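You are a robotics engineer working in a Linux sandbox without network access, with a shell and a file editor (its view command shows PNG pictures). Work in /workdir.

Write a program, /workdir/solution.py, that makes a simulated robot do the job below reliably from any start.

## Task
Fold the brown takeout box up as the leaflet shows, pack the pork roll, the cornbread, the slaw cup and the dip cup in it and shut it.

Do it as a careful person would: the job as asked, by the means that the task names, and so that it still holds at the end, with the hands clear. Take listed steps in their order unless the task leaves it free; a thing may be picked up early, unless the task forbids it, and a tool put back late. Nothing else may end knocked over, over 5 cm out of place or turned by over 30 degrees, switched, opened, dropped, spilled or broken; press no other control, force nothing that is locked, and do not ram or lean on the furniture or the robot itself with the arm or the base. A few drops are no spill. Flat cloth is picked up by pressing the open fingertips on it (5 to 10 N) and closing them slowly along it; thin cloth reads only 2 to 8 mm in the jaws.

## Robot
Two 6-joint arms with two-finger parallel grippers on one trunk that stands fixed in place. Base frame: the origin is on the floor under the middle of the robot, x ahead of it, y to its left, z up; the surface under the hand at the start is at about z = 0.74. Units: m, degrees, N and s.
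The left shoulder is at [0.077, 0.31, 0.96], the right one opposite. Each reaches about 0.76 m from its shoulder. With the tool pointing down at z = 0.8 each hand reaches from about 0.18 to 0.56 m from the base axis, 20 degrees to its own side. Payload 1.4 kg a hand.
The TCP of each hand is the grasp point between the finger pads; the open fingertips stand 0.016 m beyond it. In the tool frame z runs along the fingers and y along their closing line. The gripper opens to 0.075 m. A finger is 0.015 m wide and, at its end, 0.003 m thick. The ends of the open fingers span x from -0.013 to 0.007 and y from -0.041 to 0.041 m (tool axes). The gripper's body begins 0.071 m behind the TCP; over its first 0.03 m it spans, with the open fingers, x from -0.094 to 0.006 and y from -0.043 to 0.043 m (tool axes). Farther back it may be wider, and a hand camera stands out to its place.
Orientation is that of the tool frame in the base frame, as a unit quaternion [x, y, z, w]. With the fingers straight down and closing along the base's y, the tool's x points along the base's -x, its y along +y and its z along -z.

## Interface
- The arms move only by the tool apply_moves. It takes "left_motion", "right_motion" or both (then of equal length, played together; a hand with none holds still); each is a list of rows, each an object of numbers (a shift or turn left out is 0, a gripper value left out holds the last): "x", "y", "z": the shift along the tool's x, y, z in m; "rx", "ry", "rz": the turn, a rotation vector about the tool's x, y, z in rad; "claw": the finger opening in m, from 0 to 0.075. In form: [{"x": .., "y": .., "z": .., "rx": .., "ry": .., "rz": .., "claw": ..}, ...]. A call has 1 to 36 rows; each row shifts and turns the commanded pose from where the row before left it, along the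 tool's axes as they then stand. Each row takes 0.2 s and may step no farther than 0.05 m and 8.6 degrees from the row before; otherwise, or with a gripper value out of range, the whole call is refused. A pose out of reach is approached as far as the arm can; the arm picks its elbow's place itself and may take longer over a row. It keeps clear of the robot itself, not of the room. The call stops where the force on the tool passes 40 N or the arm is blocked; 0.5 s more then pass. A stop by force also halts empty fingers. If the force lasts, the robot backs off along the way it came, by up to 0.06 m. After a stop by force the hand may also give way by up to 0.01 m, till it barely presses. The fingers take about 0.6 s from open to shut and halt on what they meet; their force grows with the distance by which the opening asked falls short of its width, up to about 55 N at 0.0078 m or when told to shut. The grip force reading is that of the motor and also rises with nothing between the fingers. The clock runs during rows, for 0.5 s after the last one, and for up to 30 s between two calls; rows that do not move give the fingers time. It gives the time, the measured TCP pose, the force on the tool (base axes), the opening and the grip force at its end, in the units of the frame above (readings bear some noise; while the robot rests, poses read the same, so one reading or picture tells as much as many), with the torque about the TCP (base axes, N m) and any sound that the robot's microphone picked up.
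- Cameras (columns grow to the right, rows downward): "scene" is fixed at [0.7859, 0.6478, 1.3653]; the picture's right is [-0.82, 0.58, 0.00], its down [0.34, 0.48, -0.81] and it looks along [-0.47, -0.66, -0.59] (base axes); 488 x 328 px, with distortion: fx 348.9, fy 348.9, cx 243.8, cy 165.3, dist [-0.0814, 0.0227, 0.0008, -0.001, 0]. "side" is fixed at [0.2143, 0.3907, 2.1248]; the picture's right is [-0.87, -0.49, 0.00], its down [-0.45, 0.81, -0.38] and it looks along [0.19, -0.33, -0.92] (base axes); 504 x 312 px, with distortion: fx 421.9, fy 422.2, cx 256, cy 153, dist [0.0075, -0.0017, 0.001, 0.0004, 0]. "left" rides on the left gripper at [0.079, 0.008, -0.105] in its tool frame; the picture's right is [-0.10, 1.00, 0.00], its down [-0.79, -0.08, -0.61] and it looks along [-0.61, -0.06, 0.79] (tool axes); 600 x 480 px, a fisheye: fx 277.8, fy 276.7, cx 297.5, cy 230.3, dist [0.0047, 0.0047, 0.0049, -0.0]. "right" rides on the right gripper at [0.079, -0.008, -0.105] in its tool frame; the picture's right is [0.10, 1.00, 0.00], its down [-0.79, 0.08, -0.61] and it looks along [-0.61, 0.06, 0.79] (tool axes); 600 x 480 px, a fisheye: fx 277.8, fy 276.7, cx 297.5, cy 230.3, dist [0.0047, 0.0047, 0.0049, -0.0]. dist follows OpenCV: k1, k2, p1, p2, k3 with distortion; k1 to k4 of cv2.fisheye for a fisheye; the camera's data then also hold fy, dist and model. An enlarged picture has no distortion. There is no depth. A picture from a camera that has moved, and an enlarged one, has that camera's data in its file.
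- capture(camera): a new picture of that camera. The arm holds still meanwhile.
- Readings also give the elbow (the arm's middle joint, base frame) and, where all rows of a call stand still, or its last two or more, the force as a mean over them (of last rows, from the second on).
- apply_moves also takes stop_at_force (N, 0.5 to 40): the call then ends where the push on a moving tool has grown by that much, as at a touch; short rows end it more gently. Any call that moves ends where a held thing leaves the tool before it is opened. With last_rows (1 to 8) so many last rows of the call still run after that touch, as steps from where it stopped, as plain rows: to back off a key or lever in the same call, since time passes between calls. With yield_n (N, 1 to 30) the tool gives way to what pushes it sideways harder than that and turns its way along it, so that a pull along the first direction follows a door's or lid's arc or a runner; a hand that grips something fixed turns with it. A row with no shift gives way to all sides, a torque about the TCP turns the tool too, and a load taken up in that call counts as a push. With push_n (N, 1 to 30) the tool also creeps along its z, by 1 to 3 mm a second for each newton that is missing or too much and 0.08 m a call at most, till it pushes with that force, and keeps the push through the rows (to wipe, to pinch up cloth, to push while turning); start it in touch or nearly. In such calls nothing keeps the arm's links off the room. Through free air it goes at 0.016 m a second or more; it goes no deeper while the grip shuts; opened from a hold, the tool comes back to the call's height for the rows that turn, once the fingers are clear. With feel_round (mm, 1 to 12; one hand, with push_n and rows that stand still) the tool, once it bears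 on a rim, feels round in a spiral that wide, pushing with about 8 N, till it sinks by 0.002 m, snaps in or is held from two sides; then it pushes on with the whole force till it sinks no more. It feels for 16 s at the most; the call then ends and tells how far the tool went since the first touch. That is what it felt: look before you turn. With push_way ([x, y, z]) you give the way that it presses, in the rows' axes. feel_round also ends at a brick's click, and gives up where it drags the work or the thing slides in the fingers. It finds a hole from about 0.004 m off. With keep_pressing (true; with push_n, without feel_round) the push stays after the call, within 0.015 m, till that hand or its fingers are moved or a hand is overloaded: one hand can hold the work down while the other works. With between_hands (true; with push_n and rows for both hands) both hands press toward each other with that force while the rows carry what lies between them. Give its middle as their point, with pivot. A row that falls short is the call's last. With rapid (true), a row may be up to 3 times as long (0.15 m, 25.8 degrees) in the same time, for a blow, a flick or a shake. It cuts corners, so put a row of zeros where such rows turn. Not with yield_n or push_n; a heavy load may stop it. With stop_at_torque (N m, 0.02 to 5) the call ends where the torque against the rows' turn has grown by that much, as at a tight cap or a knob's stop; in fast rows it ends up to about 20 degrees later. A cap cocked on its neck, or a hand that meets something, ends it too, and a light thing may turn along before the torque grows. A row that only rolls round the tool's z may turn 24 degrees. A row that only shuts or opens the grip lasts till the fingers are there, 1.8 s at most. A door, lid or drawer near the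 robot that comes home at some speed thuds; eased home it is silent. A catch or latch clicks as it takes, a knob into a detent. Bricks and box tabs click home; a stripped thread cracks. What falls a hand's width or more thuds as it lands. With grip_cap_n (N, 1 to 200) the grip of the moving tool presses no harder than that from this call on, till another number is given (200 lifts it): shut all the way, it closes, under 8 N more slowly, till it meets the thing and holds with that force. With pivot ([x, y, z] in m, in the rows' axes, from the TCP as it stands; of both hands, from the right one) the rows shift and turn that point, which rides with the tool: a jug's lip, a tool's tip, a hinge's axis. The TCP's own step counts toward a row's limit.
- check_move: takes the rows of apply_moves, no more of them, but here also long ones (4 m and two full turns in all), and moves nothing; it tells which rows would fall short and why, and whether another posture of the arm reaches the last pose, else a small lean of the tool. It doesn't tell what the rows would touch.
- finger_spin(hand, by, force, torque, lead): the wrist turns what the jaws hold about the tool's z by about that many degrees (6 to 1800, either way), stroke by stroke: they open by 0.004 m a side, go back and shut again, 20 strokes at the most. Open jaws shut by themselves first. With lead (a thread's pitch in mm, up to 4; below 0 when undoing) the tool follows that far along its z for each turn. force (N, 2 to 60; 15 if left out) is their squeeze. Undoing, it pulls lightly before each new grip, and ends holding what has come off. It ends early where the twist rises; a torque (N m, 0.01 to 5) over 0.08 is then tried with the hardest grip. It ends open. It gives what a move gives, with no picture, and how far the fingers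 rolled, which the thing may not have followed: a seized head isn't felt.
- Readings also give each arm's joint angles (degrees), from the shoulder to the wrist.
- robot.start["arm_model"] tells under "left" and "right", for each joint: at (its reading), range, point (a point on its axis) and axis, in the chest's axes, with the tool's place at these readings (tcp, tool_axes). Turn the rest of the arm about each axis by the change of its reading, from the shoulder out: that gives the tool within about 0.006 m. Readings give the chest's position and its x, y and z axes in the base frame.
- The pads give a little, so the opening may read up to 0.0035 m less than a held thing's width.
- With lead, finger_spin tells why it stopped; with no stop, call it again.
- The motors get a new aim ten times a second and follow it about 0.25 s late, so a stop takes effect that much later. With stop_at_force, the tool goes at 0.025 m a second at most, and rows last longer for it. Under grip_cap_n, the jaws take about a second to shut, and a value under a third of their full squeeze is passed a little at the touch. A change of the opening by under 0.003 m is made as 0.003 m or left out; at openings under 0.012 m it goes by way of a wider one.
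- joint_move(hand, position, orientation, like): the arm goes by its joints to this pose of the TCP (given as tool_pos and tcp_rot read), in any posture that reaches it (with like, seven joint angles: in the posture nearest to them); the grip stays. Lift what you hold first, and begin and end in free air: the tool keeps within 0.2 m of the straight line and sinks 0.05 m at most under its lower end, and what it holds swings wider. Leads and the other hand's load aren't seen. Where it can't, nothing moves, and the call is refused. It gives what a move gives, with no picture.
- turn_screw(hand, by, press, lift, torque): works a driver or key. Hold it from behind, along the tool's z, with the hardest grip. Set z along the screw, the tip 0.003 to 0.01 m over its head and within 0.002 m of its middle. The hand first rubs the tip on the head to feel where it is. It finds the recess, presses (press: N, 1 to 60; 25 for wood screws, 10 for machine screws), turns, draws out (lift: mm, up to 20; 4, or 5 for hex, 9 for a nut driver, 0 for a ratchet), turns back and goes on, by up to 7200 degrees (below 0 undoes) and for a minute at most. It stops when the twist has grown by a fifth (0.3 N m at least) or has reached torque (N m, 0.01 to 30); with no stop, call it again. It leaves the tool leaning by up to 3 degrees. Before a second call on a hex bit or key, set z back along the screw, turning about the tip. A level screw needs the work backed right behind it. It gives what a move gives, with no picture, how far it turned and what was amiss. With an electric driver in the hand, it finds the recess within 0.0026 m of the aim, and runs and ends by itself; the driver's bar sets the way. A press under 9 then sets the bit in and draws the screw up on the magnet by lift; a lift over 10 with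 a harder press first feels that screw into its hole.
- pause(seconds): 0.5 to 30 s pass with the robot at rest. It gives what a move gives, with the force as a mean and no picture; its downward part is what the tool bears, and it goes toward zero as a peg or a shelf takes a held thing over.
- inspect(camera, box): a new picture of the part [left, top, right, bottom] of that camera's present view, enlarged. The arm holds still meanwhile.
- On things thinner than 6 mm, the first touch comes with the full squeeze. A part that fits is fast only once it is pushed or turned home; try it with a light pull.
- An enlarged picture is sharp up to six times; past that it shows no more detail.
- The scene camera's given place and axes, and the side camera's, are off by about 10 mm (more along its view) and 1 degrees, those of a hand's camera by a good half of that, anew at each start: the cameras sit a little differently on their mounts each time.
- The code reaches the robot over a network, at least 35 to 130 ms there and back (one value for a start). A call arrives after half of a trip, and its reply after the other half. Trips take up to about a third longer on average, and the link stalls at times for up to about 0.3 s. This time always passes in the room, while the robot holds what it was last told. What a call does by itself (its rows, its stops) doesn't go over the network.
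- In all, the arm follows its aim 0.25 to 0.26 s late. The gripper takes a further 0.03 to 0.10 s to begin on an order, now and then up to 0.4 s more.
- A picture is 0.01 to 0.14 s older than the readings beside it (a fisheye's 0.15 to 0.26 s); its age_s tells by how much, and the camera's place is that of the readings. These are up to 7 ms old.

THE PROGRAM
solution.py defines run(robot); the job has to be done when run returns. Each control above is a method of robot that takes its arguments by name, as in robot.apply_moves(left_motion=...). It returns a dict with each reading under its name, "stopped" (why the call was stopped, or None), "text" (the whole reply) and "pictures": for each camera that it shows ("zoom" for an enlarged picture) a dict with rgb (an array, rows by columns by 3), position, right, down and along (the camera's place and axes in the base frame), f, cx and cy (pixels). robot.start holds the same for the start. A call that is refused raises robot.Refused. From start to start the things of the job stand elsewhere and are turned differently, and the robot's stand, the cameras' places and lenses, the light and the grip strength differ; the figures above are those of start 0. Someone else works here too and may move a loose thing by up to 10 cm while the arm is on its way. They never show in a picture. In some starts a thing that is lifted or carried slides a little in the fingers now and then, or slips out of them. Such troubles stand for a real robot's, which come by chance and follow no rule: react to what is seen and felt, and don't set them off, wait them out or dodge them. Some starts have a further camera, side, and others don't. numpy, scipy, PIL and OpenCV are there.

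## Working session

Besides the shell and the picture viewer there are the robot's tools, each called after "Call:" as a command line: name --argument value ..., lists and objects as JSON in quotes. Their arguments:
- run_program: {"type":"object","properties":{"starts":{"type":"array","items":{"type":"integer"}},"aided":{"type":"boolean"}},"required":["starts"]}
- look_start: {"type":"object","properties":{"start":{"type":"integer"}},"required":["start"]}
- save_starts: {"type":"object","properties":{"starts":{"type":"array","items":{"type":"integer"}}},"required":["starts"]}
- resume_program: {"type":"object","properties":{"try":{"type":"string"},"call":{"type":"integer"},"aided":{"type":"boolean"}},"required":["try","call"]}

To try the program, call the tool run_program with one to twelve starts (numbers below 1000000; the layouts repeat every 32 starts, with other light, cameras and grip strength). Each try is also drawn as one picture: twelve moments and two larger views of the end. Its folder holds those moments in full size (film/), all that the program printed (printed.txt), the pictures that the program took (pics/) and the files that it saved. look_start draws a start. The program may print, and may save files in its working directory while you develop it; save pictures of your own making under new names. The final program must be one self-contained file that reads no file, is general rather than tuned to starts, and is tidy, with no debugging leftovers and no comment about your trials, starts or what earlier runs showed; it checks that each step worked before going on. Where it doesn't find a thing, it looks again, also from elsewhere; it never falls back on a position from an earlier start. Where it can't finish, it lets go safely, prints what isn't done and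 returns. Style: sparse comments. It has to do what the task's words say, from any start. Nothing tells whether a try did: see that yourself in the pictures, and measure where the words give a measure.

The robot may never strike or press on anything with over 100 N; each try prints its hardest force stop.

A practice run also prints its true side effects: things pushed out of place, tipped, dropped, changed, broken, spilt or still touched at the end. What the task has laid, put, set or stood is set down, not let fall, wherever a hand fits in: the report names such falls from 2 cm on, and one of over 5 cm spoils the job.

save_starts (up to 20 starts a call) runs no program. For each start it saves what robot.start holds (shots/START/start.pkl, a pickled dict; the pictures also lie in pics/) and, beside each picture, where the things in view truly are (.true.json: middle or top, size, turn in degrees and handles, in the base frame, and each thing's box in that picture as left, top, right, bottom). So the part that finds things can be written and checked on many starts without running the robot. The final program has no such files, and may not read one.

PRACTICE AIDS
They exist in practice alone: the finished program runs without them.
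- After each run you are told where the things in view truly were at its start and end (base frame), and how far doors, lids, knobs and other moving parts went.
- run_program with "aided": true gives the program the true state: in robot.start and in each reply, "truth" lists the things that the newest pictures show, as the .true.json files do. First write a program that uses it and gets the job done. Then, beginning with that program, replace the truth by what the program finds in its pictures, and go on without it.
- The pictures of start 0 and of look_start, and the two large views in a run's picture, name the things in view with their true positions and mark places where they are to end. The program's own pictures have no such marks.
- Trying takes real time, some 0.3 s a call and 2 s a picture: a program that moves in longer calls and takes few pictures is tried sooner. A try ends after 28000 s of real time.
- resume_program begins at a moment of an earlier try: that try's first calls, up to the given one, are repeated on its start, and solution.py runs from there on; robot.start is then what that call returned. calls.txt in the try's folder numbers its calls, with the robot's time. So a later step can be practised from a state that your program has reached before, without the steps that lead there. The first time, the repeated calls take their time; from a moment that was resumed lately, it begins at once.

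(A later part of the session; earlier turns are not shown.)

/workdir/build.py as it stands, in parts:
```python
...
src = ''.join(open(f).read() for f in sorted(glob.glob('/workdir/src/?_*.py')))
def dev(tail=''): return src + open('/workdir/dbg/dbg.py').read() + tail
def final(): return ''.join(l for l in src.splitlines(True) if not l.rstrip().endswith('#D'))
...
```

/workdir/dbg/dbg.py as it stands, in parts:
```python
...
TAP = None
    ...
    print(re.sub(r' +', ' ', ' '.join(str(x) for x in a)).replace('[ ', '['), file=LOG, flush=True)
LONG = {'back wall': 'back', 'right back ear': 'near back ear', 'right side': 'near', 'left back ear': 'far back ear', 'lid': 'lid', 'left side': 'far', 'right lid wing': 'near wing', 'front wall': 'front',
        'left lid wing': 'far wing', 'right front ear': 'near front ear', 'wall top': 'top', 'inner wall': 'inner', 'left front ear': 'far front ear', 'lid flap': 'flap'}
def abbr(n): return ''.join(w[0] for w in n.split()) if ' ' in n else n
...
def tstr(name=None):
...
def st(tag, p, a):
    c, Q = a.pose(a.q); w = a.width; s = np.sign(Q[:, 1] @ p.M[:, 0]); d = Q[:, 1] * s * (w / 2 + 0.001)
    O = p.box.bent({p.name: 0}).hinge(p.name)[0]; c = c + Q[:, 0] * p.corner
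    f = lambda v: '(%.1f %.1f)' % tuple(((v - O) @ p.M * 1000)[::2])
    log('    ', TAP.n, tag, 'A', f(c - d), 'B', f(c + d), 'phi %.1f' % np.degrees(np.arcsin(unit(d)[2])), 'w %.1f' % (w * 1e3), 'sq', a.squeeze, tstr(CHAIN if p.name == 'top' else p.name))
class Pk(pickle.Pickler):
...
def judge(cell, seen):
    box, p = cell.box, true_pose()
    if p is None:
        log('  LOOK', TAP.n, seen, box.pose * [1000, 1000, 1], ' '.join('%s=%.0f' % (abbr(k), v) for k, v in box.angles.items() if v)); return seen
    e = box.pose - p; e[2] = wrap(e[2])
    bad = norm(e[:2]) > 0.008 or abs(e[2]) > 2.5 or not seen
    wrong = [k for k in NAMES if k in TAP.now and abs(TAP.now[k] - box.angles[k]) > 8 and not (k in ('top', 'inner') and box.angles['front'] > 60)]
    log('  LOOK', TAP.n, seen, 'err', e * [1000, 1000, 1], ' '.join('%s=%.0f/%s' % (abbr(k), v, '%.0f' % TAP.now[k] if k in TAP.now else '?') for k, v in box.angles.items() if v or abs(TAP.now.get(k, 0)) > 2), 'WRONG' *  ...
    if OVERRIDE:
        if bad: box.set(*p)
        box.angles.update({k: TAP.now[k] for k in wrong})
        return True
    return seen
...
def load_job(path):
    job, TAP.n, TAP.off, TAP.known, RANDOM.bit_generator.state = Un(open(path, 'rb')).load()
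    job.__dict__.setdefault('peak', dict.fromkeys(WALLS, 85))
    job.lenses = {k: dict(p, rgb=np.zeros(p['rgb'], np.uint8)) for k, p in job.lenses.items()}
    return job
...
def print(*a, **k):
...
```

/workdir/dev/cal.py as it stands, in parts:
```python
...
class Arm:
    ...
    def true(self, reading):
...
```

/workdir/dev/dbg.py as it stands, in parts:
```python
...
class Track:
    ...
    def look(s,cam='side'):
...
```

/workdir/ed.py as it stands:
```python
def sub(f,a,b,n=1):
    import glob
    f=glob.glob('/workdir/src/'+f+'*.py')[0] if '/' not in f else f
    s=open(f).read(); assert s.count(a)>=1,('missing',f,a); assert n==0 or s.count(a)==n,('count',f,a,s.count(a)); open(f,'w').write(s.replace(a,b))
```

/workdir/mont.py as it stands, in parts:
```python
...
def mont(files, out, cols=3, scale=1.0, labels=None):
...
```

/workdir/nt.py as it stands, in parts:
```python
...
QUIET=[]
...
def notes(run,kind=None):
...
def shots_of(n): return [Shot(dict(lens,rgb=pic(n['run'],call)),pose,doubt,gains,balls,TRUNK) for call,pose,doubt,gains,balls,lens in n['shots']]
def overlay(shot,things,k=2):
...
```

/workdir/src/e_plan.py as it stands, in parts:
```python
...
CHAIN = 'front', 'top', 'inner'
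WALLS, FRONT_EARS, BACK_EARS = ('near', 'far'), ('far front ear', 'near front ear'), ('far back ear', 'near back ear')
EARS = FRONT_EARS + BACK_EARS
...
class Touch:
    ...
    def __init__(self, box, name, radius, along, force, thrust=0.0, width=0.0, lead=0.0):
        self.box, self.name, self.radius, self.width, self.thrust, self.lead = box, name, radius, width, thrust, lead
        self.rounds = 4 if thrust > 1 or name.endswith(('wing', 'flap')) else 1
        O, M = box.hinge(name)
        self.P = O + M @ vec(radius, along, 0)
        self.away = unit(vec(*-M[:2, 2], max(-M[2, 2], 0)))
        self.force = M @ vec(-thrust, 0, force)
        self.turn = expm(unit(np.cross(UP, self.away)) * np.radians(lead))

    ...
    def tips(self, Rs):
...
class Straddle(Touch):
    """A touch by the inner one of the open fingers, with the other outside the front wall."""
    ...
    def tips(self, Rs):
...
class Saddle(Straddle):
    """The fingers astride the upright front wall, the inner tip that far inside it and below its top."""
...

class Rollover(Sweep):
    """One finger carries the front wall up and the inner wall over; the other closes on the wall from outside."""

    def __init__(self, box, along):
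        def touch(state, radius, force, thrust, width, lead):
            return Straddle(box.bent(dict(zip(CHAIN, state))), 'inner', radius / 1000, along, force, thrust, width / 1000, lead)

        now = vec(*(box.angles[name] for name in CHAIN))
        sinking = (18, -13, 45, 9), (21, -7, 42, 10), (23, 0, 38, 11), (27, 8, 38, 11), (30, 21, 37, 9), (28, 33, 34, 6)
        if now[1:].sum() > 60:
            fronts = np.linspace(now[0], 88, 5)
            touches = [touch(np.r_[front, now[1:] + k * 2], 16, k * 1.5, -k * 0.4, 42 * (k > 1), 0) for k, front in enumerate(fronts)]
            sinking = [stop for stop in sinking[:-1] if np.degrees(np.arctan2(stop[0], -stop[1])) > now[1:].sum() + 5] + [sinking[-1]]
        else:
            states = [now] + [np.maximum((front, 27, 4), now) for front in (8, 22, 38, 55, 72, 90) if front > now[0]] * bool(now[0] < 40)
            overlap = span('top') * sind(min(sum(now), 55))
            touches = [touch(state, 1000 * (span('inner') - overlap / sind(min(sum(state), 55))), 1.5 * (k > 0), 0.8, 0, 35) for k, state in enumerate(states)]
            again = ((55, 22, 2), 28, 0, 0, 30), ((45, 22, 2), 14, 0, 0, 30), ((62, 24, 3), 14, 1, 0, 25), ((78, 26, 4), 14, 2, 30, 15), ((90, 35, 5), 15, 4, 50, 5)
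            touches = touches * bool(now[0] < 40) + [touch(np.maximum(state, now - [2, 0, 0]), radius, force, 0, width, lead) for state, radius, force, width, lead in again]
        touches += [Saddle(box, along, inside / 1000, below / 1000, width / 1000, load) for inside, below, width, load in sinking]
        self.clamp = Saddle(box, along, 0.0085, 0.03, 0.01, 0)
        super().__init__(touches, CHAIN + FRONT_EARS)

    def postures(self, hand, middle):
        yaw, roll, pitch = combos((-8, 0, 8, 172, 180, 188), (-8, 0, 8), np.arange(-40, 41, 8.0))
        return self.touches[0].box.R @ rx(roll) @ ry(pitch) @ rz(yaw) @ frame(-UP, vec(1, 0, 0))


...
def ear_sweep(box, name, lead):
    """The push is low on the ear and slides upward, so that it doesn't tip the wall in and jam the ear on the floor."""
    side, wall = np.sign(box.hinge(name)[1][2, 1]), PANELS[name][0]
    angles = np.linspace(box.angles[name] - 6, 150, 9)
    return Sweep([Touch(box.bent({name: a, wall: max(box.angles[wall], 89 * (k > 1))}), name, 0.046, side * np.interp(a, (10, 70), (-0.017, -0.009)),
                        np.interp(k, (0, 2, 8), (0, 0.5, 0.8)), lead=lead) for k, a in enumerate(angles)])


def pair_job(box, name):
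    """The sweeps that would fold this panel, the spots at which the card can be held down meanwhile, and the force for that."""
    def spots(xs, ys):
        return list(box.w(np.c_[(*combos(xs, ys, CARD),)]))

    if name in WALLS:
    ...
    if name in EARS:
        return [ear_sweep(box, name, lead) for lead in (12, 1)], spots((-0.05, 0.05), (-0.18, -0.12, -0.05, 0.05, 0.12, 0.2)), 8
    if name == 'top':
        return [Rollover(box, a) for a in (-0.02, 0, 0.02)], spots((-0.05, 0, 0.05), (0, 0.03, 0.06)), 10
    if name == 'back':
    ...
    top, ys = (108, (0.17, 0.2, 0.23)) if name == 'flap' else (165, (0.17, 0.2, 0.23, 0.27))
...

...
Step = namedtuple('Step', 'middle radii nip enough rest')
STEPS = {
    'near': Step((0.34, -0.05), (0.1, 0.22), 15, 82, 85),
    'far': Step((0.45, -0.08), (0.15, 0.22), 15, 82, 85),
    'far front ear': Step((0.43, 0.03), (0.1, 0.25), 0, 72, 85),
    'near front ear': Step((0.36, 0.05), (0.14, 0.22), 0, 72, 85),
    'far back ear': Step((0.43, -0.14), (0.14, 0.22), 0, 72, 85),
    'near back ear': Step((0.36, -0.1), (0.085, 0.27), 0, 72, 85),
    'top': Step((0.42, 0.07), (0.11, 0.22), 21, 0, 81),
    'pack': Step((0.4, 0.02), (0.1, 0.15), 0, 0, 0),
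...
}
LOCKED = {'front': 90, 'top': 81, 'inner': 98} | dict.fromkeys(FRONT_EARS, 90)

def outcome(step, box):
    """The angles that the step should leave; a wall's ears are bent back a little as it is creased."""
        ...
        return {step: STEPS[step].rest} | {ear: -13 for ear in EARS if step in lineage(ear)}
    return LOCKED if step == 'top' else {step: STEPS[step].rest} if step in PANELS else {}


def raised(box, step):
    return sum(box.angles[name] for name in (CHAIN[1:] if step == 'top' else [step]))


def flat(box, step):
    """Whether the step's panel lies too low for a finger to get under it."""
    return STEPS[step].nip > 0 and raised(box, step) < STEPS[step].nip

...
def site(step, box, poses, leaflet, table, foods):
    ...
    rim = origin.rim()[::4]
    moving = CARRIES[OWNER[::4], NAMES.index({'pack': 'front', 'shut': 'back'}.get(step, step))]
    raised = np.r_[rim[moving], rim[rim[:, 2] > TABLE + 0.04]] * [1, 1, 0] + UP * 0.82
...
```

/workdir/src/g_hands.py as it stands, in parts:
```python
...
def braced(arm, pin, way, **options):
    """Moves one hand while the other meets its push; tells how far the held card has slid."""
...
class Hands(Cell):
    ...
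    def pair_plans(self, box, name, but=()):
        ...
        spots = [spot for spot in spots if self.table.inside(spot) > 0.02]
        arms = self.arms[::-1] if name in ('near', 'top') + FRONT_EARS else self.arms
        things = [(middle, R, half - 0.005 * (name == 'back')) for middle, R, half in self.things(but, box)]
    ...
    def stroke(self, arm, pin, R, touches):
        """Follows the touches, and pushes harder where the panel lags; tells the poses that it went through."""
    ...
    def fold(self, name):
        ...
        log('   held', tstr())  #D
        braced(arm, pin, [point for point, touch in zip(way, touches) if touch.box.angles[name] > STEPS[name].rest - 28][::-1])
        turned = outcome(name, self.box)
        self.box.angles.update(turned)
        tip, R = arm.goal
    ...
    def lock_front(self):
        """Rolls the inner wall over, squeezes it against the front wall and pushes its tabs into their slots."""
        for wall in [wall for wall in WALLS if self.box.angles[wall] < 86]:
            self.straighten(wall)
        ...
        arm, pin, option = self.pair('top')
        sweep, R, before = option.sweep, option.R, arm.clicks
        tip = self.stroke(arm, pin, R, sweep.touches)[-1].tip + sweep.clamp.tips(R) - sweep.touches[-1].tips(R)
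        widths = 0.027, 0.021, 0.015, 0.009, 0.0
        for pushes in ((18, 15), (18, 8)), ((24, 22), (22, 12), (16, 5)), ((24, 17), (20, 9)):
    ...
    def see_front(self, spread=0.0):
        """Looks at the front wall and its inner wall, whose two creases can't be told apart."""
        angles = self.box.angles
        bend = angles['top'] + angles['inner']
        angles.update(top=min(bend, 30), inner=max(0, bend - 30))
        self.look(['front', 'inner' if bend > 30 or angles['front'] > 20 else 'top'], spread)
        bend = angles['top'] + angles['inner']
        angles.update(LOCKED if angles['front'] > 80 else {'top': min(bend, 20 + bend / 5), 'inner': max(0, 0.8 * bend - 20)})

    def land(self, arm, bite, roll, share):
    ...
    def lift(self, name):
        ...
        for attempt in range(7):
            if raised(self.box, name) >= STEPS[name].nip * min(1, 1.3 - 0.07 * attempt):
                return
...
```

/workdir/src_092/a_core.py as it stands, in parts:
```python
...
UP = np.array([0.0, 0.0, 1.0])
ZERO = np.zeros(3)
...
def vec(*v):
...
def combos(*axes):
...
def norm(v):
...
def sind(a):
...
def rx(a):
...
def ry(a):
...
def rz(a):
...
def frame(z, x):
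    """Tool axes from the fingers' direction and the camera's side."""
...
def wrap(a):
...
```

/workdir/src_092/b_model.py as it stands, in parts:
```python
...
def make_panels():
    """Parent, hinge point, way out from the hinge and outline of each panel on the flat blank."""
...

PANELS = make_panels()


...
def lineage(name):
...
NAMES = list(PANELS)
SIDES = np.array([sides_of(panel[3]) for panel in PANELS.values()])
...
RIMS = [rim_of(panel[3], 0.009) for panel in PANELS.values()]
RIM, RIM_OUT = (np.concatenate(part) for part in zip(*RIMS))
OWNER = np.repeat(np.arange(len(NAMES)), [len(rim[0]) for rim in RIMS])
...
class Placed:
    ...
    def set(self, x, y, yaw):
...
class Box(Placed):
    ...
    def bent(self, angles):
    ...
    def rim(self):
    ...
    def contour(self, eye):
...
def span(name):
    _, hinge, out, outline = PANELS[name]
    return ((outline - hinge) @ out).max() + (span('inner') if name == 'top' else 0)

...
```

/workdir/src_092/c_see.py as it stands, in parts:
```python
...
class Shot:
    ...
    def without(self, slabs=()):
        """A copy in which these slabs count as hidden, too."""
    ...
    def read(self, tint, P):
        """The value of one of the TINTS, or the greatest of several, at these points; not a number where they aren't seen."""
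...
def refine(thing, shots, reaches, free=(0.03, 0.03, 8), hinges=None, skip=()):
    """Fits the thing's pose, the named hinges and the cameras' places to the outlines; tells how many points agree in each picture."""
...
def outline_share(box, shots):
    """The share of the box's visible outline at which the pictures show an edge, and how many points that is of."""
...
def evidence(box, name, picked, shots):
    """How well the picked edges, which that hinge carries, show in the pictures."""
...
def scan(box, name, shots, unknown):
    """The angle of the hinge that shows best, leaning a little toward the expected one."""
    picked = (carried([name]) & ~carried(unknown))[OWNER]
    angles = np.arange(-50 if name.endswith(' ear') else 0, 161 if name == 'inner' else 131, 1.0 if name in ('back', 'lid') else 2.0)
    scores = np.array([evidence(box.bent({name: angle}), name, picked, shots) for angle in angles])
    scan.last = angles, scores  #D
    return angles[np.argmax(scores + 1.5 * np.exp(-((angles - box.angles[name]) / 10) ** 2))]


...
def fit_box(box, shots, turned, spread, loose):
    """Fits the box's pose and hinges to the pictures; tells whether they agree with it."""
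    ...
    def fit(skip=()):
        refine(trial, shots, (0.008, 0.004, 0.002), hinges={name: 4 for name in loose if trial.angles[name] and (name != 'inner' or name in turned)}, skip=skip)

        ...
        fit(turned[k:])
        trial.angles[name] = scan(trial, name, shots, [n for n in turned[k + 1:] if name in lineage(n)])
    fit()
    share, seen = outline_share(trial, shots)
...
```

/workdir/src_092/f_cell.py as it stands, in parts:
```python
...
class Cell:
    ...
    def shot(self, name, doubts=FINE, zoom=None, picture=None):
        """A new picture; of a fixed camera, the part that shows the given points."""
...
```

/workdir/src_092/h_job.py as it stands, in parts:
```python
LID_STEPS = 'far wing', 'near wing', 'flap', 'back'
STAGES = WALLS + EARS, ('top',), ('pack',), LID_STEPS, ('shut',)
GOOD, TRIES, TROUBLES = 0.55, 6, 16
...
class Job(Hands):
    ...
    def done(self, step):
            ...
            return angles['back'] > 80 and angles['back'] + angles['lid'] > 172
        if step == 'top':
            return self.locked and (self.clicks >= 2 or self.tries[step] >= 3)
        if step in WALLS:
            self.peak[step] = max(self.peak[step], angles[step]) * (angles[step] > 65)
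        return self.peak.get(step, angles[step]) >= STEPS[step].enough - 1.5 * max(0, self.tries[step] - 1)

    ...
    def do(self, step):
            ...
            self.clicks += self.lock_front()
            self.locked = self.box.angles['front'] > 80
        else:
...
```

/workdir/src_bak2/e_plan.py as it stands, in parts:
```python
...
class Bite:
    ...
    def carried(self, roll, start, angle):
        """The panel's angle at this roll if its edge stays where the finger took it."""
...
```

```bash
cd /workdir && PYTHONPATH=. python3 - <<'E'
from ed import sub
sub('b',"""    return ((outline - hinge) @ out).max() + (span('inner') if name == 'top' else 0)""","""    return ((outline - hinge) @ out).max()""")
sub('e','''class Rollover(Sweep):
    """One finger carries the front wall up and the inner wall over; the other closes on the wall from outside."""

    def __init__(self, box, along):
        def touch(state, radius, force, thrust, width, lead):
            return Straddle(box.bent(dict(zip(CHAIN, state))), 'inner', radius / 1000, along, force, thrust, width / 1000, lead)

        now = vec(*(box.angles[name] for name in CHAIN))
        sinking = (18, -13, 45, 9), (21, -7, 42, 10), (23, 0, 38, 11), (27, 8, 38, 11), (30, 21, 37, 9), (28, 33, 34, 6)
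        if now[1:].sum() > 60:
            fronts = np.linspace(now[0], 88, 5)
            touches = [touch(np.r_[front, now[1:] + k * 2], 16, k * 1.5, -k * 0.4, 42 * (k > 1), 0) for k, front in enumerate(fronts)]
            sinking = [stop for stop in sinking[:-1] if np.degrees(np.arctan2(stop[0], -stop[1])) > now[1:].sum() + 5] + [sinking[-1]]
        else:
            states = [now] + [np.maximum((front, 27, 4), now) for front in (8, 22, 38, 55, 72, 90) if front > now[0]] * bool(now[0] < 40)
            overlap = span('top') * sind(min(sum(now), 55))
            touches = [touch(state, 1000 * (span('inner') - overlap / sind(min(sum(state), 55))), 1.5 * (k > 0), 0.8, 0, 35) for k, state in enumerate(states)]
            again = ((55, 22, 2), 28, 0, 0, 30), ((45, 22, 2), 14, 0, 0, 30), ((62, 24, 3), 14, 1, 0, 25), ((78, 26, 4), 14, 2, 30, 15), ((90, 35, 5), 15, 4, 50, 5)
            touches = touches * bool(now[0] < 40) + [touch(np.maximum(state, now - [2, 0, 0]), radius, force, 0, width, lead) for state, radius, force, width, lead in again]
        touches += [Saddle(box, along, inside / 1000, below / 1000, width / 1000, load) for inside, below, width, load in sinking]
        self.clamp = Saddle(box, along, 0.0085, 0.03, 0.01, 0)
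        super().__init__(touches, CHAIN + FRONT_EARS)

    def postures(self, hand, middle):
        yaw, roll, pitch = combos((-8, 0, 8, 172, 180, 188), (-8, 0, 8), np.arange(-40, 41, 8.0))
        return self.touches[0].box.R @ rx(roll) @ ry(pitch) @ rz(yaw) @ frame(-UP, vec(1, 0, 0))
''','''class FrontSweep(Sweep):
    """Takes the inner wall through stages of (the three creases' angles, radius, force, thrust, opening, lead)."""

    def __init__(self, box, along, stages, more=()):
        touches = [Straddle(box.bent(dict(zip(CHAIN, state))), 'inner', radius, along, *rest) for state, radius, *rest in stages]
        super().__init__(touches + list(more), CHAIN + FRONT_EARS)

    def postures(self, hand, middle):
        yaw, roll, pitch = combos((-8, 0, 8, 172, 180, 188), (-8, 0, 8), np.arange(-40, 41, 8.0))
        return self.touches[0].box.R @ rx(roll) @ ry(pitch) @ rz(yaw) @ frame(-UP, vec(1, 0, 0))


def front_sweep(box, along):
    """Carries the front wall up by the inner wall's edge."""
    now = vec(*(box.angles[name] for name in CHAIN))
    states = [now] + [(front, top, now[2] + more) for front, top, more in ((6, 8, 6), (16, 15, 14), (32, 16, 16), (50, 15, 14), (70, 14, 12), (88, 13, 10)) if front > now[0] + 4]
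    overlap = span('inner') * sind(np.clip(sum(now), 14, 25))
    return FrontSweep(box, along, [(state, span('inner') - overlap / sind(np.clip(sum(state), 14, 55)), 1.5 * (k > 0), 0.8, 0, 35) for k, state in enumerate(states)])


def rollover(box, along):
    """One finger stands the front wall up and carries the inner wall over it, while the other comes down outside."""
    front, top, inner = (box.angles[name] for name in CHAIN)
    stages = [((front + (90 - front) * share, top + 2 * k, inner + k), 0.015, k + 0.5 * (k > 0), 0, width, lead * (top + inner < 60))
              for k, (share, width, lead) in enumerate(((0, 0, 30), (0.3, 0, 25), (0.65, 0.03, 15), (1, 0.05, 5)))]
    stops = (18, -13, 45, 9), (21, -7, 42, 10), (23, 0, 38, 11), (27, 8, 38, 11), (30, 21, 37, 9), (28, 33, 34, 6)
    stops = [stop for stop in stops[:-1] if np.degrees(np.arctan2(stop[0], -stop[1])) > top + inner + 8] + [stops[-1]]
    return FrontSweep(box, along, stages, [Saddle(box, along, inside / 1000, below / 1000, width / 1000, load) for inside, below, width, load in stops])
''')
sub('e',"""    if name == 'top':
        return [Rollover(box, a) for a in (-0.02, 0, 0.02)], spots""","""    if name in CHAIN:
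        return [(rollover if name == 'top' else front_sweep)(box, a) for a in (-0.02, 0, 0.02)], spots""")
sub('e',"""    'top': Step((0.42, 0.07), (0.11, 0.22), 21, 0, 81),""","""    'inner': Step((0.42, 0.07), (0.11, 0.22), 13, 40, 53),
    'top': Step((0.42, 0.05), (0.11, 0.22), 0, 0, 81),""")
sub('e',"""    return LOCKED if step == 'top' else {step: STEPS[step].rest} if step in PANELS else {}


def raised(box, step):
    return sum(box.angles[name] for name in (CHAIN[1:] if step == 'top' else [step]))
""","""    if step in CHAIN:
        return LOCKED if step == 'top' else {'front': STEPS[step].rest, 'inner': 20}
    return {step: STEPS[step].rest} if step in PANELS else {}
""")
sub('e',"""    return STEPS[step].nip > 0 and raised(box, step) < STEPS[step].nip""","""    return STEPS[step].nip > 0 and sum(box.angles[name] for name in (CHAIN if step == 'inner' else [step])) < STEPS[step].nip""")
sub('e',"""{'pack': 'front', 'shut': 'back'}.get(step, step)""","""{'inner': 'front', 'top': 'front', 'pack': 'front', 'shut': 'back'}.get(step, step)""")
sub('e',"np.linspace(box.angles[name] - 6, 150, 9)","np.linspace(box.angles[name] - 6, 161, 10)")
sub('e',"(0, 2, 8), (0, 0.5, 0.8))","(0, 2, 9), (0, 0.5, 0.9))")
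for e in ('far front','near front','far back','near back'): pass
import re
s=open('src/e_plan.py').read(); s=s.replace(', 0, 72, 85),',', 0, 78, 88),'); open('src/e_plan.py','w').write(s)
sub('g',"if name in ('near', 'top') + FRONT_EARS","if name in ('near',) + CHAIN + FRONT_EARS")
sub('g',"""        braced(arm, pin, [point for point, touch in zip(way, touches) if touch.box.angles[name] > STEPS[name].rest - 28][::-1])
        turned = outcome(name, self.box)
""","""        turned, hinge = outcome(name, self.box), HINGE.get(name, name)
        braced(arm, pin, [point for point, touch in zip(way, touches) if touch.box.angles[hinge] > turned[hinge] - 28][::-1])
""")
sub('e',"""LOCKED = {""","""HINGE = {'inner': 'front', 'top': 'front', 'pack': 'front', 'shut': 'back'}
LOCKED = {""")
sub('e',"""{'inner': 'front', 'top': 'front', 'pack': 'front', 'shut': 'back'}.get(step, step)""","""HINGE.get(step, step)""")
sub('g',"if self.box.angles[wall] < 86]:","if self.box.angles[wall] < 87.5]:")
sub('g',"""        sweep, R, before = option.sweep, option.R, arm.clicks
        tip = self.stroke(arm, pin, R, sweep.touches)[-1].tip + sweep.clamp.tips(R) - sweep.touches[-1].tips(R)
""","""        last, R, before = option.sweep.touches[-1], option.R, arm.clicks
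        tip = self.stroke(arm, pin, R, option.sweep.touches)[-1].tip + Saddle(self.box, last.along, 0.0085, 0.03, 0.01, 0).tips(R) - last.tips(R)
""")
sub('e',"""        self.box, self.name, self.radius, self.width, self.thrust, self.lead = box, name, radius, width, thrust, lead""",
"""        self.box, self.name, self.radius, self.along, self.width, self.thrust, self.lead = box, name, radius, along, width, thrust, lead""")
sub('g',"""        angles = self.box.angles
        bend = angles['top'] + angles['inner']
        angles.update(top=min(bend, 30), inner=max(0, bend - 30))
        self.look(['front', 'inner' if bend > 30 or angles['front'] > 20 else 'top'], spread)
        bend = angles['top'] + angles['inner']
        angles.update(LOCKED if angles['front'] > 80 else {'top': min(bend, 20 + bend / 5), 'inner': max(0, 0.8 * bend - 20)})
""","""        angles = self.box.angles
        angles.update(top=0, inner=angles['top'] + angles['inner'])
        self.look(['front', 'inner'], spread)
        bend = angles['inner']
        angles.update(LOCKED if angles['front'] > 82 and bend > 140 else {'top': bend / 2, 'inner': bend / 2} if angles['front'] > 30 else {})
""")
sub('g',"if raised(self.box, name) >= STEPS[name].nip * min(1, 1.3 - 0.07 * attempt):","if self.box.angles[name] >= STEPS[name].nip * min(1, 1.3 - 0.07 * attempt):")
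sub('h',"WALLS + EARS, ('top',), ('pack',)","WALLS + EARS, ('inner',), ('top',), ('pack',)")
sub('h',"self.peak.get(step, angles[step]) >=","self.peak.get(step, angles[HINGE.get(step, step)]) >=")
sub('h',"self.locked = self.box.angles['front'] > 80","self.locked = self.box.angles['top'] == LOCKED['top']")
sub('h',"""        if step == 'top':
            self.see_front(0.04)""","""        if step in CHAIN:
            self.see_front(0.04)""")
sub('c','''    """The angle of the hinge that shows best, leaning a little toward the expected one."""
    picked = (carried([name]) & ~carried(unknown))[OWNER]
    angles = np.arange(-50 if name.endswith(' ear') else 0, 161 if name == 'inner' else 131, 1.0 if name in ('back', 'lid') else 2.0)
    scores = np.array([evidence(box.bent({name: angle}), name, picked, shots) for angle in angles])
    scan.last = angles, scores  #D
    return angles[np.argmax(scores + 1.5 * np.exp(-((angles - box.angles[name]) / 10) ** 2))]
''','''    """Score and angle of the hinge's best fit, leaning a little toward the expected one; the next unknown hinge decides between peaks."""
    picked = (carried([name]) & ~carried(unknown))[OWNER]
    angles = np.arange(-50 if name.endswith(' ear') else 0, 177 if name == 'inner' else 131, 1.0 if name in ('back', 'lid') else 2.0)
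    scores = np.array([evidence(box.bent({name: angle}), name, picked, shots) for angle in angles])
    scan.last = angles, scores  #D
    scores += 1.5 * np.exp(-((angles - box.angles[name]) / 10) ** 2)
    peaks = [k for k in np.argsort(-scores) if scores[k] >= scores[max(0, k - 4):k + 5].max()][:3] + [0]
    return max((scores[k] + (scan(box.bent({name: angles[k]}), unknown[0], shots, [])[0] if unknown else 0), angles[k]) for k in peaks)
''')
sub('c',"if name in lineage(n)])\n","if name in lineage(n)])[1]\n")
sub('c',"if trial.angles[name] and (name != 'inner' or name in turned)}","if trial.angles[name] and name != 'top'}")
s=open('dbg/dbg.py').read()
s=s.replace("tstr(CHAIN if p.name == 'top' else p.name)","tstr(CHAIN if p.name == 'inner' else p.name)")
s=s.replace("""    wrong = [k for k in NAMES if k in TAP.now and abs(TAP.now[k] - box.angles[k]) > 8 and not (k in ('top', 'inner') and box.angles['front'] > 60)]
""","""    true = dict(TAP.now)
    if 'top' in true and 'inner' in true: true['inner'] += true['top'] - box.angles['top']
    else: true.pop('inner', None)
    true.pop('top', None)
    wrong = [k for k in NAMES if k in true and abs(true[k] - box.angles[k]) > (8 if k != 'inner' or true[k] < 120 else 30)]
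""").replace("""'%.0f' % TAP.now[k] if k in TAP.now else '?') for k, v in box.angles.items() if v or abs(TAP.now.get(k, 0)) > 2)""","""'%.0f' % true[k] if k in true else '?') for k, v in box.angles.items() if v or abs(true.get(k, 0)) > 2)""").replace("box.angles.update({k: TAP.now[k] for k in wrong})","box.angles.update({k: true[k] for k in wrong})")
s=s.replace("    job.__dict__.setdefault('peak', dict.fromkeys(WALLS, 85))\n","    for step in STEPS: job.tries.setdefault(step, 0); job.shunned.setdefault(step, [])\n")
open('dbg/dbg.py','w').write(s)
E
./build.py dev && python3 lint.py; cat > t_front.py <<'E'
from nt import *
for arg in sys.argv[1:]:
    run=arg
    for n in notes(run,['look']):
        if 'front' not in n['turned']: continue
        shots=[x.without(n['things']) for x in shots_of(n)]; box=n['box']; a=box.angles
        a.update(top=0,inner=a['top']+a['inner']); QUIET.clear(); t0=time.process_time(); before=(a['front'],a['inner'])
        ok=fit_box(box,shots,['front','inner'],n['spread'],NAMES)
        T=n['known']; print(run,n['call'],ok,'prior %.0f %.0f'%before,'got %.0f %.0f'%(a['front'],a['inner']),'true %.0f %.0f+%.0f'%(T['front'],T['top'],T['inner']),QUIET,'%.1fs'%(time.process_time()-t0))
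E
python3 t_front.py 093_start17 088_start17 088_start5 088_start1 088_start2 088_start13
```

```text
2801 lines
unused ['name', 'rim_of', 'sides_of']
unused methods []
unused attrs {'squeeze'}
093_start17 639 False prior 0 16 got 0 16 true -0 2+15 ['   fit 0.70 777'] 3.4s
093_start17 669 False prior 90 179 got 90 179 true 0 2+15 ['   fit 0.68 777'] 3.3s
093_start17 862 True prior 0 19 got 55 49 true 53 27+22 ['   fit 0.82 742'] 3.4s
088_start17 613 True prior 0 20 got 50 39 true 51 31+2 ['   fit 0.93 614'] 3.4s
088_start17 661 True prior 90 179 got 57 102 true 51 39+66 ['   fit 0.98 724'] 3.3s
088_start17 711 True prior 90 179 got 15 87 true 12 22+66 ['   fit 0.95 717'] 3.4s
088_start5 593 True prior 90 179 got 47 35 true 51 24+1 ['   fit 0.94 700'] 3.4s
088_start5 642 True prior 90 179 got 56 101 true 52 32+72 ['   fit 0.93 702'] 3.4s
088_start5 692 True prior 90 179 got 16 104 true 13 32+75 ['   fit 0.98 702'] 3.3s
088_start1 707 True prior 0 19 got 52 36 true 51 34+2 ['   fit 0.92 623'] 3.4s
088_start1 745 True prior 52 33 got 52 71 true 51 46+23 ['   fit 0.89 706'] 3.4s
088_start1 803 True prior 90 179 got 51 110 true 52 54+56 ['   fit 0.92 614'] 3.3s
088_start2 633 True prior 90 179 got 55 93 true 51 23+72 ['   fit 0.98 680'] 3.4s
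088_start2 657 True prior 49 95 got 55 94 true 51 25+71 ['   fit 0.98 829'] 3.5s
088_start2 721 True prior 90 179 got 16 96 true 14 27+71 ['   fit 0.94 679'] 3.4s
088_start13 578 True prior 90 179 got 54 39 true 51 38+1 ['   fit 0.97 632'] 3.4s
088_start13 614 True prior 90 179 got 57 101 true 52 55+47 ['   fit 0.98 681'] 3.3s
088_start13 665 True prior 90 179 got 18 94 true 12 50+47 ['   fit 0.99 793'] 3.3s
```

```bash
cd /workdir && cat > t_ov.py <<'E'
from nt import *
run,call=sys.argv[1],int(sys.argv[2])
for n in notes(run,['look']):
    if n['call']!=call: continue
    shots=[x.without(n['things']) for x in shots_of(n)]
    box=n['box'].bent({k:v for k,v in n['known'].items() if k in NAMES}); box.set(*(vec(*n['known']['box'][:3])+n['off']))
    refine(box,shots,(0.004,0.002))
    print([('%.2f'%outline_share(box,[s])[0]) for s in shots])
    tiles=[cv2.resize(overlay(s,[(box,(255,0,0))],1),(600,480)) for s in shots]
    mont(tiles,'m.png',2,1.0)
E
python3 t_ov.py 093_start17 639
```

```text
['0.98', '0.99', '0.97', '0.97']
```

View /workdir/m.png

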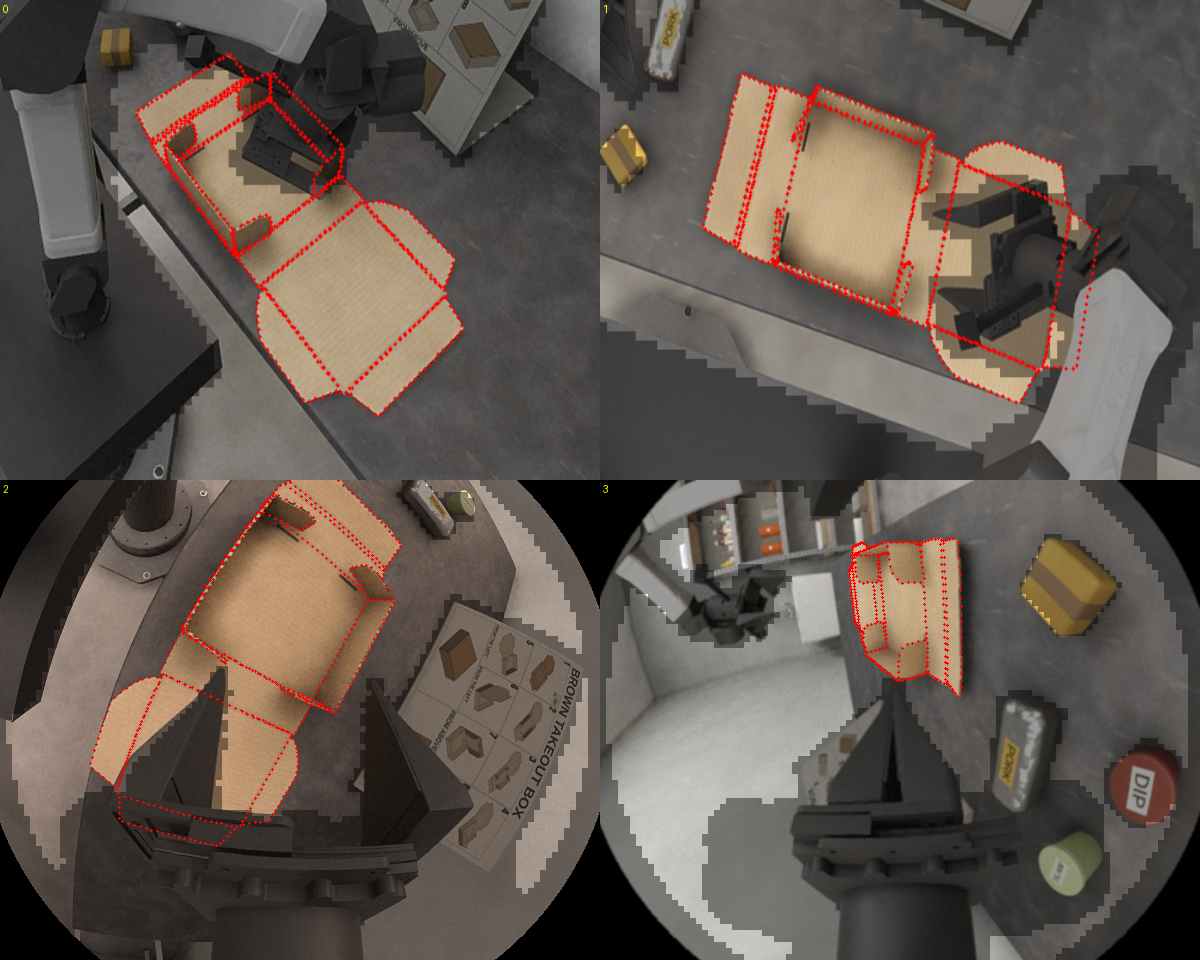

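```bash
cd /workdir && cat > t1.py <<'E'
from nt import *
for n in notes('093_start17',['look']):
    if n['call']!=639: continue
    shots=[x.without(n['things']) for x in shots_of(n)]; box=n['box'].bent({'top':0,'inner':16})
    box.set(*(vec(*n['known']['box'][:3])+n['off'])); refine(box,shots,(0.004,0.002))
    picked=(carried(['front'])&~carried(['inner']))[OWNER]
    print(' '.join('%d:%.0f'%(a,evidence(box.bent({'front':a}),'front',picked,shots)) for a in range(0,131,4)))
    for f in (0,94,96,138):
        print(f, scan(box.bent({'front':f}),'inner',shots,[]), ' '.join('%d:%.0f'%x for x in list(zip(*scan.last))[::4]))
E
python3 t1.py
```

```text
0:-52 4:-54 8:-59 12:-80 16:-95 20:-89 24:-90 28:-83 32:-84 36:-80 40:-82 44:-84 48:-67 52:-66 56:-66 60:-48 64:-46 68:-56 72:-72 76:-71 80:-61 84:-53 88:-36 92:-22 96:-26 100:-34 104:-61 108:-60 112:-71 116:-67 120:-63 124:-50 128:-52
0 (np.float64(18.953577550075288), np.float64(14.0)) 0:-27 8:-14 16:11 24:-15 32:-34 40:-31 48:-33 56:-30 64:-23 72:-23 80:-35 88:-38 96:-35 104:-37 112:-37 120:-38 128:-36 136:-30 144:-25 152:-22 160:-22 168:-21 176:-19
94 (np.float64(0.40541012417623423), np.float64(172.0)) 0:-42 8:-42 16:-41 24:-42 32:-31 40:-23 48:-24 56:-22 64:-23 72:-29 80:-25 88:-22 96:-27 104:-26 112:-18 120:-17 128:-16 136:-14 144:-14 152:-14 160:-12 168:-6 176:-10
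96 (np.float64(0.5409055484654492), np.float64(172.0)) 0:-43 8:-42 16:-41 24:-40 32:-31 40:-24 48:-26 56:-22 64:-27 72:-26 80:-21 88:-26 96:-28 104:-18 112:-17 120:-16 128:-15 136:-14 144:-14 152:-15 160:-13 168:-7 176:-8
138 (np.float64(0.1393468064191224), np.float64(136.0)) 0:-26 8:-24 16:-23 24:-26 32:-27 40:-26 48:-26 56:-25 64:-16 72:-16 80:-17 88:-15 96:-16 104:-10 112:-8 120:-8 128:0 136:0 144:0 152:-0 160:-0 168:-10 176:-4
```

```bash
cd /workdir && PYTHONPATH=. python3 - <<'E'
from ed import sub
sub('b',"""[len(rim[0]) for rim in RIMS])
""","""[len(rim[0]) for rim in RIMS])
CREASED = (((RIM + RIM_OUT * 0.0015 + UP) @ SIDES.transpose(0, 2, 1)).max(-1) < 0).any(0)
""")
sub('c',"value = np.where(backed, 0.7 * step + inside - 1.3, inside - outside - 0.5)","value = np.where(backed, inside - 1 + (0.7 * step - 0.3) * ~CREASED[picked], inside - outside - 0.5)")
E
cat > t_fit.py <<'E'
from nt import *
for run in sys.argv[1:]:
    out=[]; shares=[]
    for n in notes(run,['look']):
        shots=[x.without(n['things']) for x in shots_of(n)]; box=n['box']; turned=list(n['turned']); T=dict(n['truth'])
        if 'front' in turned or 'top' in turned:
            turned=['front']*('front' in turned)+['inner']; box.angles.update(top=0,inner=box.angles['top']+box.angles['inner'])
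        QUIET.clear(); t0=time.process_time(); loose=turned if n['still'] else NAMES
        ok=fit_box(box,shots,turned,n['spread'],loose) or fit_box(box,shots,turned,0.13,loose)
        e=box.pose-(vec(*T['box'][:3])+n['off']) if 'box' in T else ZERO.copy(); e[2]=wrap(e[2])
        if 'inner' in T and 'top' in T: T['inner']+=T.pop('top')-box.angles['top']
        else: T.pop('inner',0); T.pop('top',0)
        wrong={abbr(k):'%.0f/%.0f'%(box.angles[k],T[k]) for k in NAMES if k in T and abs(T[k]-box.angles[k])>4 and (k in turned or not n['still'])}
        shares.append(float(QUIET[-1].split()[1]))
        if not ok or wrong or norm(e[:2])>0.004 or len(QUIET)>1: out.append(f"  {n['call']} {ok} {[abbr(t) for t in turned]} {np.round(e*[1000,1000,1])} {wrong} {shares[-1]} {time.process_time()-t0:.1f}s")
    print(run,len(shares),'min share',min(shares)); print('\n'.join(out),flush=True)
E
(python3 t_fit.py 093_start17 088_start17 088_start5 088_start1 088_start12 > /tmp/a.txt &  python3 t_fit.py 088_start2 088_start13 088_start3 088_start9 088_start7 088_start10 > /tmp/b.txt; wait); cat /tmp/a.txt /tmp/b.txt
```

```text
093_start17 17 min share 0.69
  669 True ['front', 'inner'] [-1.  0. -0.] {'front': '138/0', 'inner': '134/17', 'nfe': '86/79', 'ffe': '86/76'} 0.73 3.5s
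  687 True [] [-1.  1. -0.] {'inner': '92/-30', 'nfe': '86/79', 'ffe': '81/76'} 0.79 0.2s
  862 False ['front', 'inner'] [-1. 17. -0.] {'front': '0/53', 'inner': '19/49', 'near': '87/82', 'nfe': '86/82', 'far': '87/83'} 0.69 8.5s
088_start17 27 min share 0.88
  464 True [] [-0.  1. -1.] {'ffe': '82/77'} 0.96 0.2s
  613 True ['front', 'inner'] [-2.  1. -0.] {'nbe': '78/82', 'nfe': '74/82'} 0.95 4.1s
  661 True ['front', 'inner'] [-0.  2. -1.] {'front': '57/51', 'nbe': '72/82', 'ffe': '92/85'} 0.98 4.0s
  678 True [] [-1.  1. -1.] {'ffe': '91/85'} 0.97 0.2s
  711 True ['front', 'inner'] [-1.  1. -1.] {'nfe': '84/80', 'ffe': '87/77'} 0.95 3.9s
088_start5 26 min share 0.79
  593 True ['front', 'inner'] [-1.  0.  0.] {'front': '108/51', 'inner': '172/25', 'nfe': '89/82', 'ffe': '90/82'} 0.79 4.1s
  642 True ['front', 'inner'] [-0.  2.  0.] {'front': '56/52', 'ffe': '92/84'} 0.93 4.0s
  664 True [] [ 0. -0.  1.] {'ffe': '91/84'} 0.97 0.2s
088_start1 33 min share 0.87
  566 True [] [ 0. -0.  0.] {'nfe': '88/83'} 0.95 0.3s
  590 True ['far'] [-0. -1.  0.] {'nfe': '92/83'} 0.95 0.8s
  707 True ['front', 'inner'] [ 2.  3. -0.] {'nfe': '79/83'} 0.92 4.4s
  745 True ['front', 'inner'] [-1.  2. -0.] {'nfe': '79/85'} 0.9 4.3s
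  766 True [] [ 2.  2. -1.] {'nfe': '75/85'} 0.97 0.2s
  803 True ['front', 'inner'] [ 1.  2. -1.] {'nfe': '91/85'} 0.89 4.1s
088_start12 27 min share 0.88

088_start2 28 min share 0.77
  344 True [] [-1. -2. -1.] {'ffe': '85/81'} 0.87 0.2s
  372 True ['nfe'] [-0. -1. -1.] {'ffe': '85/81'} 0.89 0.8s
  390 True [] [-1. -1. -0.] {'ffe': '85/81'} 0.84 0.2s
  489 True [] [ 0. -1. -0.] {'nfe': '79/84'} 0.97 0.2s
  514 True ['far'] [-0. -1. -0.] {'nfe': '77/84', 'ffe': '86/80'} 0.98 0.7s
  633 True ['front', 'inner'] [ 0. -1. -1.] {'front': '129/51', 'inner': '174/95', 'ffe': '91/85'} 0.77 4.2s
  657 True ['front', 'inner'] [-1. -1. -1.] {'ffe': '95/84'} 0.98 4.3s
  721 True ['front', 'inner'] [-0. -1.  0.] {'nbe': '81/87', 'ffe': '86/81'} 0.94 3.9s
088_start13 26 min share 0.78
  288 True ['ffe'] [ 0.  0. -0.] {} 0.89 1.7s
  349 True ['nfe'] [-1.  1.  1.] {'nfe': '80/84'} 0.89 0.8s
  376 True ['fbe'] [-1.  1.  0.] {'nfe': '77/84'} 0.9 0.7s
  404 True ['nbe'] [-0. -1.  1.] {'nfe': '76/84'} 0.96 0.8s
  427 True ['near'] [-0. -0.  1.] {'nfe': '71/84'} 0.96 0.7s
  473 True ['far'] [-1. -0.  0.] {'nfe': '75/84'} 0.97 0.7s
  526 True ['inner'] [-1.  1. -0.] {'inner': '20/16'} 0.97 0.6s
  538 True ['inner'] [-1.  1. -0.] {'inner': '23/18'} 0.97 0.6s
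  578 True ['front', 'inner'] [-0.  1. -0.] {'ffe': '90/83'} 0.97 3.9s
  614 True ['front', 'inner'] [-1.  0.  0.] {'front': '110/52', 'inner': '174/102', 'ffe': '90/86'} 0.78 4.1s
  632 True [] [-1.  1.  0.] {'ffe': '90/86'} 0.98 0.2s
  665 True ['front', 'inner'] [-0.  1.  0.] {'front': '18/12', 'nfe': '93/83', 'ffe': '80/71'} 0.99 4.0s
088_start3 25 min share 0.84

088_start9 28 min share 0.92

088_start7 59 min share 0.67
  114 True ['near'] [ 1. -0.  0.] {'near': '0/5'} 0.93 0.5s
  643 True ['near'] [-1.  0. -0.] {'nfe': '84/80'} 0.94 0.7s
  726 False ['inner'] [-1. -1. -0.] {'inner': '10/0'} 0.69 1.4s
  766 False ['inner'] [-2. -2. -0.] {'inner': '10/0'} 0.67 1.4s
  799 True ['front', 'inner'] [-2. -0. -0.] {'nbe': '75/83'} 0.93 4.2s
  914 True ['inner'] [-4. -2. -1.] {'inner': '175/0'} 0.7 0.6s
  921 True ['front', 'inner'] [-2. -0. -1.] {'nbe': '75/82', 'nfe': '71/80'} 0.93 4.2s
  943 True [] [-1.  0. -1.] {'nbe': '76/82'} 0.89 0.2s
088_start10 17 min share 0.88
```

```bash
cd /workdir && PYTHONPATH=. python3 - <<'E'
from ed import sub
sub('c','''    """Score and angle of the hinge's best fit, leaning a little toward the expected one; the next unknown hinge decides between peaks."""
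    picked = (carried([name]) & ~carried(unknown))[OWNER]
    angles = np.arange(-50 if name.endswith(' ear') else 0, 177 if name == 'inner' else 131, 1.0 if name in ('back', 'lid') else 2.0)
    scores = np.array([evidence(box.bent({name: angle}), name, picked, shots) for angle in angles])
    scan.last = angles, scores  #D
    scores += 1.5 * np.exp(-((angles - box.angles[name]) / 10) ** 2)
    peaks = [k for k in np.argsort(-scores) if scores[k] >= scores[max(0, k - 4):k + 5].max()][:3] + [0]
    return max((scores[k] + (scan(box.bent({name: angles[k]}), unknown[0], shots, [])[0] if unknown else 0), angles[k]) for k in peaks)
''','''    """Score and angle of the hinge's best fit, leaning a little toward the expected one; the whole outline decides between peaks."""
    def whole(box):
        if unknown:
            return scan(box, unknown[0], shots, [])[0]
        outlines = [(shot, *box.contour(shot.eye)[:2]) for shot in shots]
        return sum(np.nansum(shot.read('card', P - N * 0.004) - shot.read('card', P + N * 0.004) - 0.7) for shot, P, N in outlines)

    picked = (carried([name]) & ~carried(unknown))[OWNER]
    angles = np.arange(-50 if name in EARS else 0, {'inner': 177, 'front': 95, 'back': 95}.get(name, 131), 1.0 if name in ('back', 'lid') else 2.0)
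    scores = np.array([evidence(box.bent({name: angle}), name, picked, shots) for angle in angles])
    scan.last = angles, scores  #D
    scores += 1.5 * np.exp(-((angles - box.angles[name]) / 10) ** 2)
    peaks = [k for k in np.argsort(-scores) if scores[k] >= scores[max(0, k - 4):k + 5].max()][:3] + [0]
    return max((scores[k] + whole(box.bent({name: angles[k]})), angles[k]) for k in peaks)
''')
s=open('src/e_plan.py').read()
a=s.index("CHAIN = "); b=s.index("\n\n\ndef postures")
blk=s[a:b]; open('src/e_plan.py','w').write(s[:a].rstrip('\n')+s[b:])
sub('b',"PANELS = make_panels()\n","PANELS = make_panels()\n"+blk+"\n")
E
(python3 t_fit.py 093_start17 088_start17 088_start5 088_start1 088_start12 > /tmp/a.txt &  python3 t_fit.py 088_start2 088_start13 088_start3 088_start9 088_start7 088_start10 > /tmp/b.txt; wait); cat /tmp/a.txt /tmp/b.txt
```

```text
093_start17 17 min share 0.79
  669 True ['front', 'inner'] [-1.  0. -0.] {'nfe': '87/79', 'ffe': '84/76'} 0.98 3.5s
  687 True [] [-1.  1. -0.] {'inner': '92/-30', 'nfe': '86/79', 'ffe': '81/76'} 0.79 0.2s
  862 True ['front', 'inner'] [-4.  1.  0.] {'near': '87/82'} 0.82 4.2s
088_start17 27 min share 0.88
  464 True [] [-0.  1. -1.] {'ffe': '82/77'} 0.96 0.2s
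  613 True ['front', 'inner'] [-2.  1. -0.] {'nbe': '78/82', 'nfe': '74/82'} 0.95 4.4s
  661 True ['front', 'inner'] [-0.  2. -1.] {'front': '57/51', 'nbe': '72/82', 'ffe': '92/85'} 0.98 4.2s
  678 True [] [-1.  1. -1.] {'ffe': '91/85'} 0.97 0.2s
  711 True ['front', 'inner'] [-1.  1. -1.] {'nfe': '84/80', 'ffe': '87/77'} 0.95 4.2s
088_start5 26 min share 0.86
  593 True ['front', 'inner'] [-0. -0. -0.] {'front': '47/51', 'inner': '35/25', 'nfe': '88/82', 'ffe': '90/82'} 0.94 3.9s
  642 True ['front', 'inner'] [-0.  2.  0.] {'front': '56/52', 'ffe': '92/84'} 0.93 3.9s
  664 True [] [ 0. -0.  1.] {'ffe': '91/84'} 0.98 0.2s
088_start1 33 min share 0.86
  566 True [] [ 0. -0.  0.] {'nfe': '88/83'} 0.94 0.2s
  590 True ['far'] [-0. -1.  0.] {'nfe': '92/83'} 0.95 0.7s
  707 True ['front', 'inner'] [ 2.  3. -0.] {'nfe': '79/83'} 0.92 4.1s
  745 True ['front', 'inner'] [-1.  2. -0.] {'nfe': '79/85'} 0.89 4.2s
  766 True [] [ 2.  2. -1.] {'nfe': '75/85'} 0.97 0.2s
  803 True ['front', 'inner'] [ 1.  2. -1.] {'nfe': '91/85'} 0.89 4.1s
088_start12 27 min share 0.88

088_start2 28 min share 0.84
  344 True [] [-1. -2. -1.] {'ffe': '85/81'} 0.87 0.2s
  372 True ['nfe'] [-0. -1. -1.] {'ffe': '85/81'} 0.89 0.8s
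  390 True [] [-1. -1. -0.] {'ffe': '85/81'} 0.84 0.2s
  489 True [] [ 0. -1. -0.] {'nfe': '79/84'} 0.97 0.2s
  514 True ['far'] [-0. -1. -0.] {'nfe': '77/84', 'ffe': '86/80'} 0.98 0.7s
  633 True ['front', 'inner'] [ 0. -0. -1.] {'ffe': '91/85'} 0.98 4.1s
  657 True ['front', 'inner'] [-1. -1. -1.] {'ffe': '95/84'} 0.98 4.2s
  721 True ['front', 'inner'] [-0. -1.  0.] {'nbe': '81/87', 'ffe': '86/81'} 0.94 4.1s
088_start13 26 min share 0.88
  288 True ['ffe'] [ 0.  0. -0.] {} 0.89 1.8s
  349 True ['nfe'] [-1.  1.  1.] {'nfe': '80/84'} 0.89 0.8s
  376 True ['fbe'] [-1.  1.  0.] {'nfe': '77/84'} 0.9 0.8s
  404 True ['nbe'] [-0. -1.  1.] {'nfe': '76/84'} 0.96 0.8s
  427 True ['near'] [-0. -0.  1.] {'nfe': '71/84'} 0.96 0.7s
  473 True ['far'] [-1. -0.  0.] {'nfe': '75/84'} 0.97 0.7s
  526 True ['inner'] [-1.  1. -0.] {'inner': '20/16'} 0.97 0.6s
  538 True ['inner'] [-1.  1. -0.] {'inner': '23/18'} 0.97 0.6s
  578 True ['front', 'inner'] [-0.  1. -0.] {'ffe': '90/83'} 0.97 4.0s
  614 True ['front', 'inner'] [-1.  1.  0.] {'front': '57/52', 'ffe': '90/86'} 0.98 3.9s
  632 True [] [-1.  1.  0.] {'ffe': '90/86'} 0.98 0.2s
  665 True ['front', 'inner'] [-0.  1.  0.] {'front': '18/12', 'nfe': '93/83', 'ffe': '80/71'} 0.99 4.0s
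088_start3 25 min share 0.84

088_start9 28 min share 0.92

088_start7 59 min share 0.83
  114 True ['near'] [ 1. -0.  0.] {'near': '0/5'} 0.93 0.5s
  643 True ['near'] [-1.  0. -0.] {'nfe': '84/80'} 0.94 0.7s
  799 True ['front', 'inner'] [-2. -0. -0.] {'nbe': '75/83'} 0.92 4.2s
  921 True ['front', 'inner'] [-2. -0. -1.] {'nbe': '75/82', 'nfe': '71/80'} 0.93 4.3s
  943 True [] [-1.  0. -1.] {'nbe': '76/82'} 0.89 0.2s
088_start10 17 min share 0.88
```

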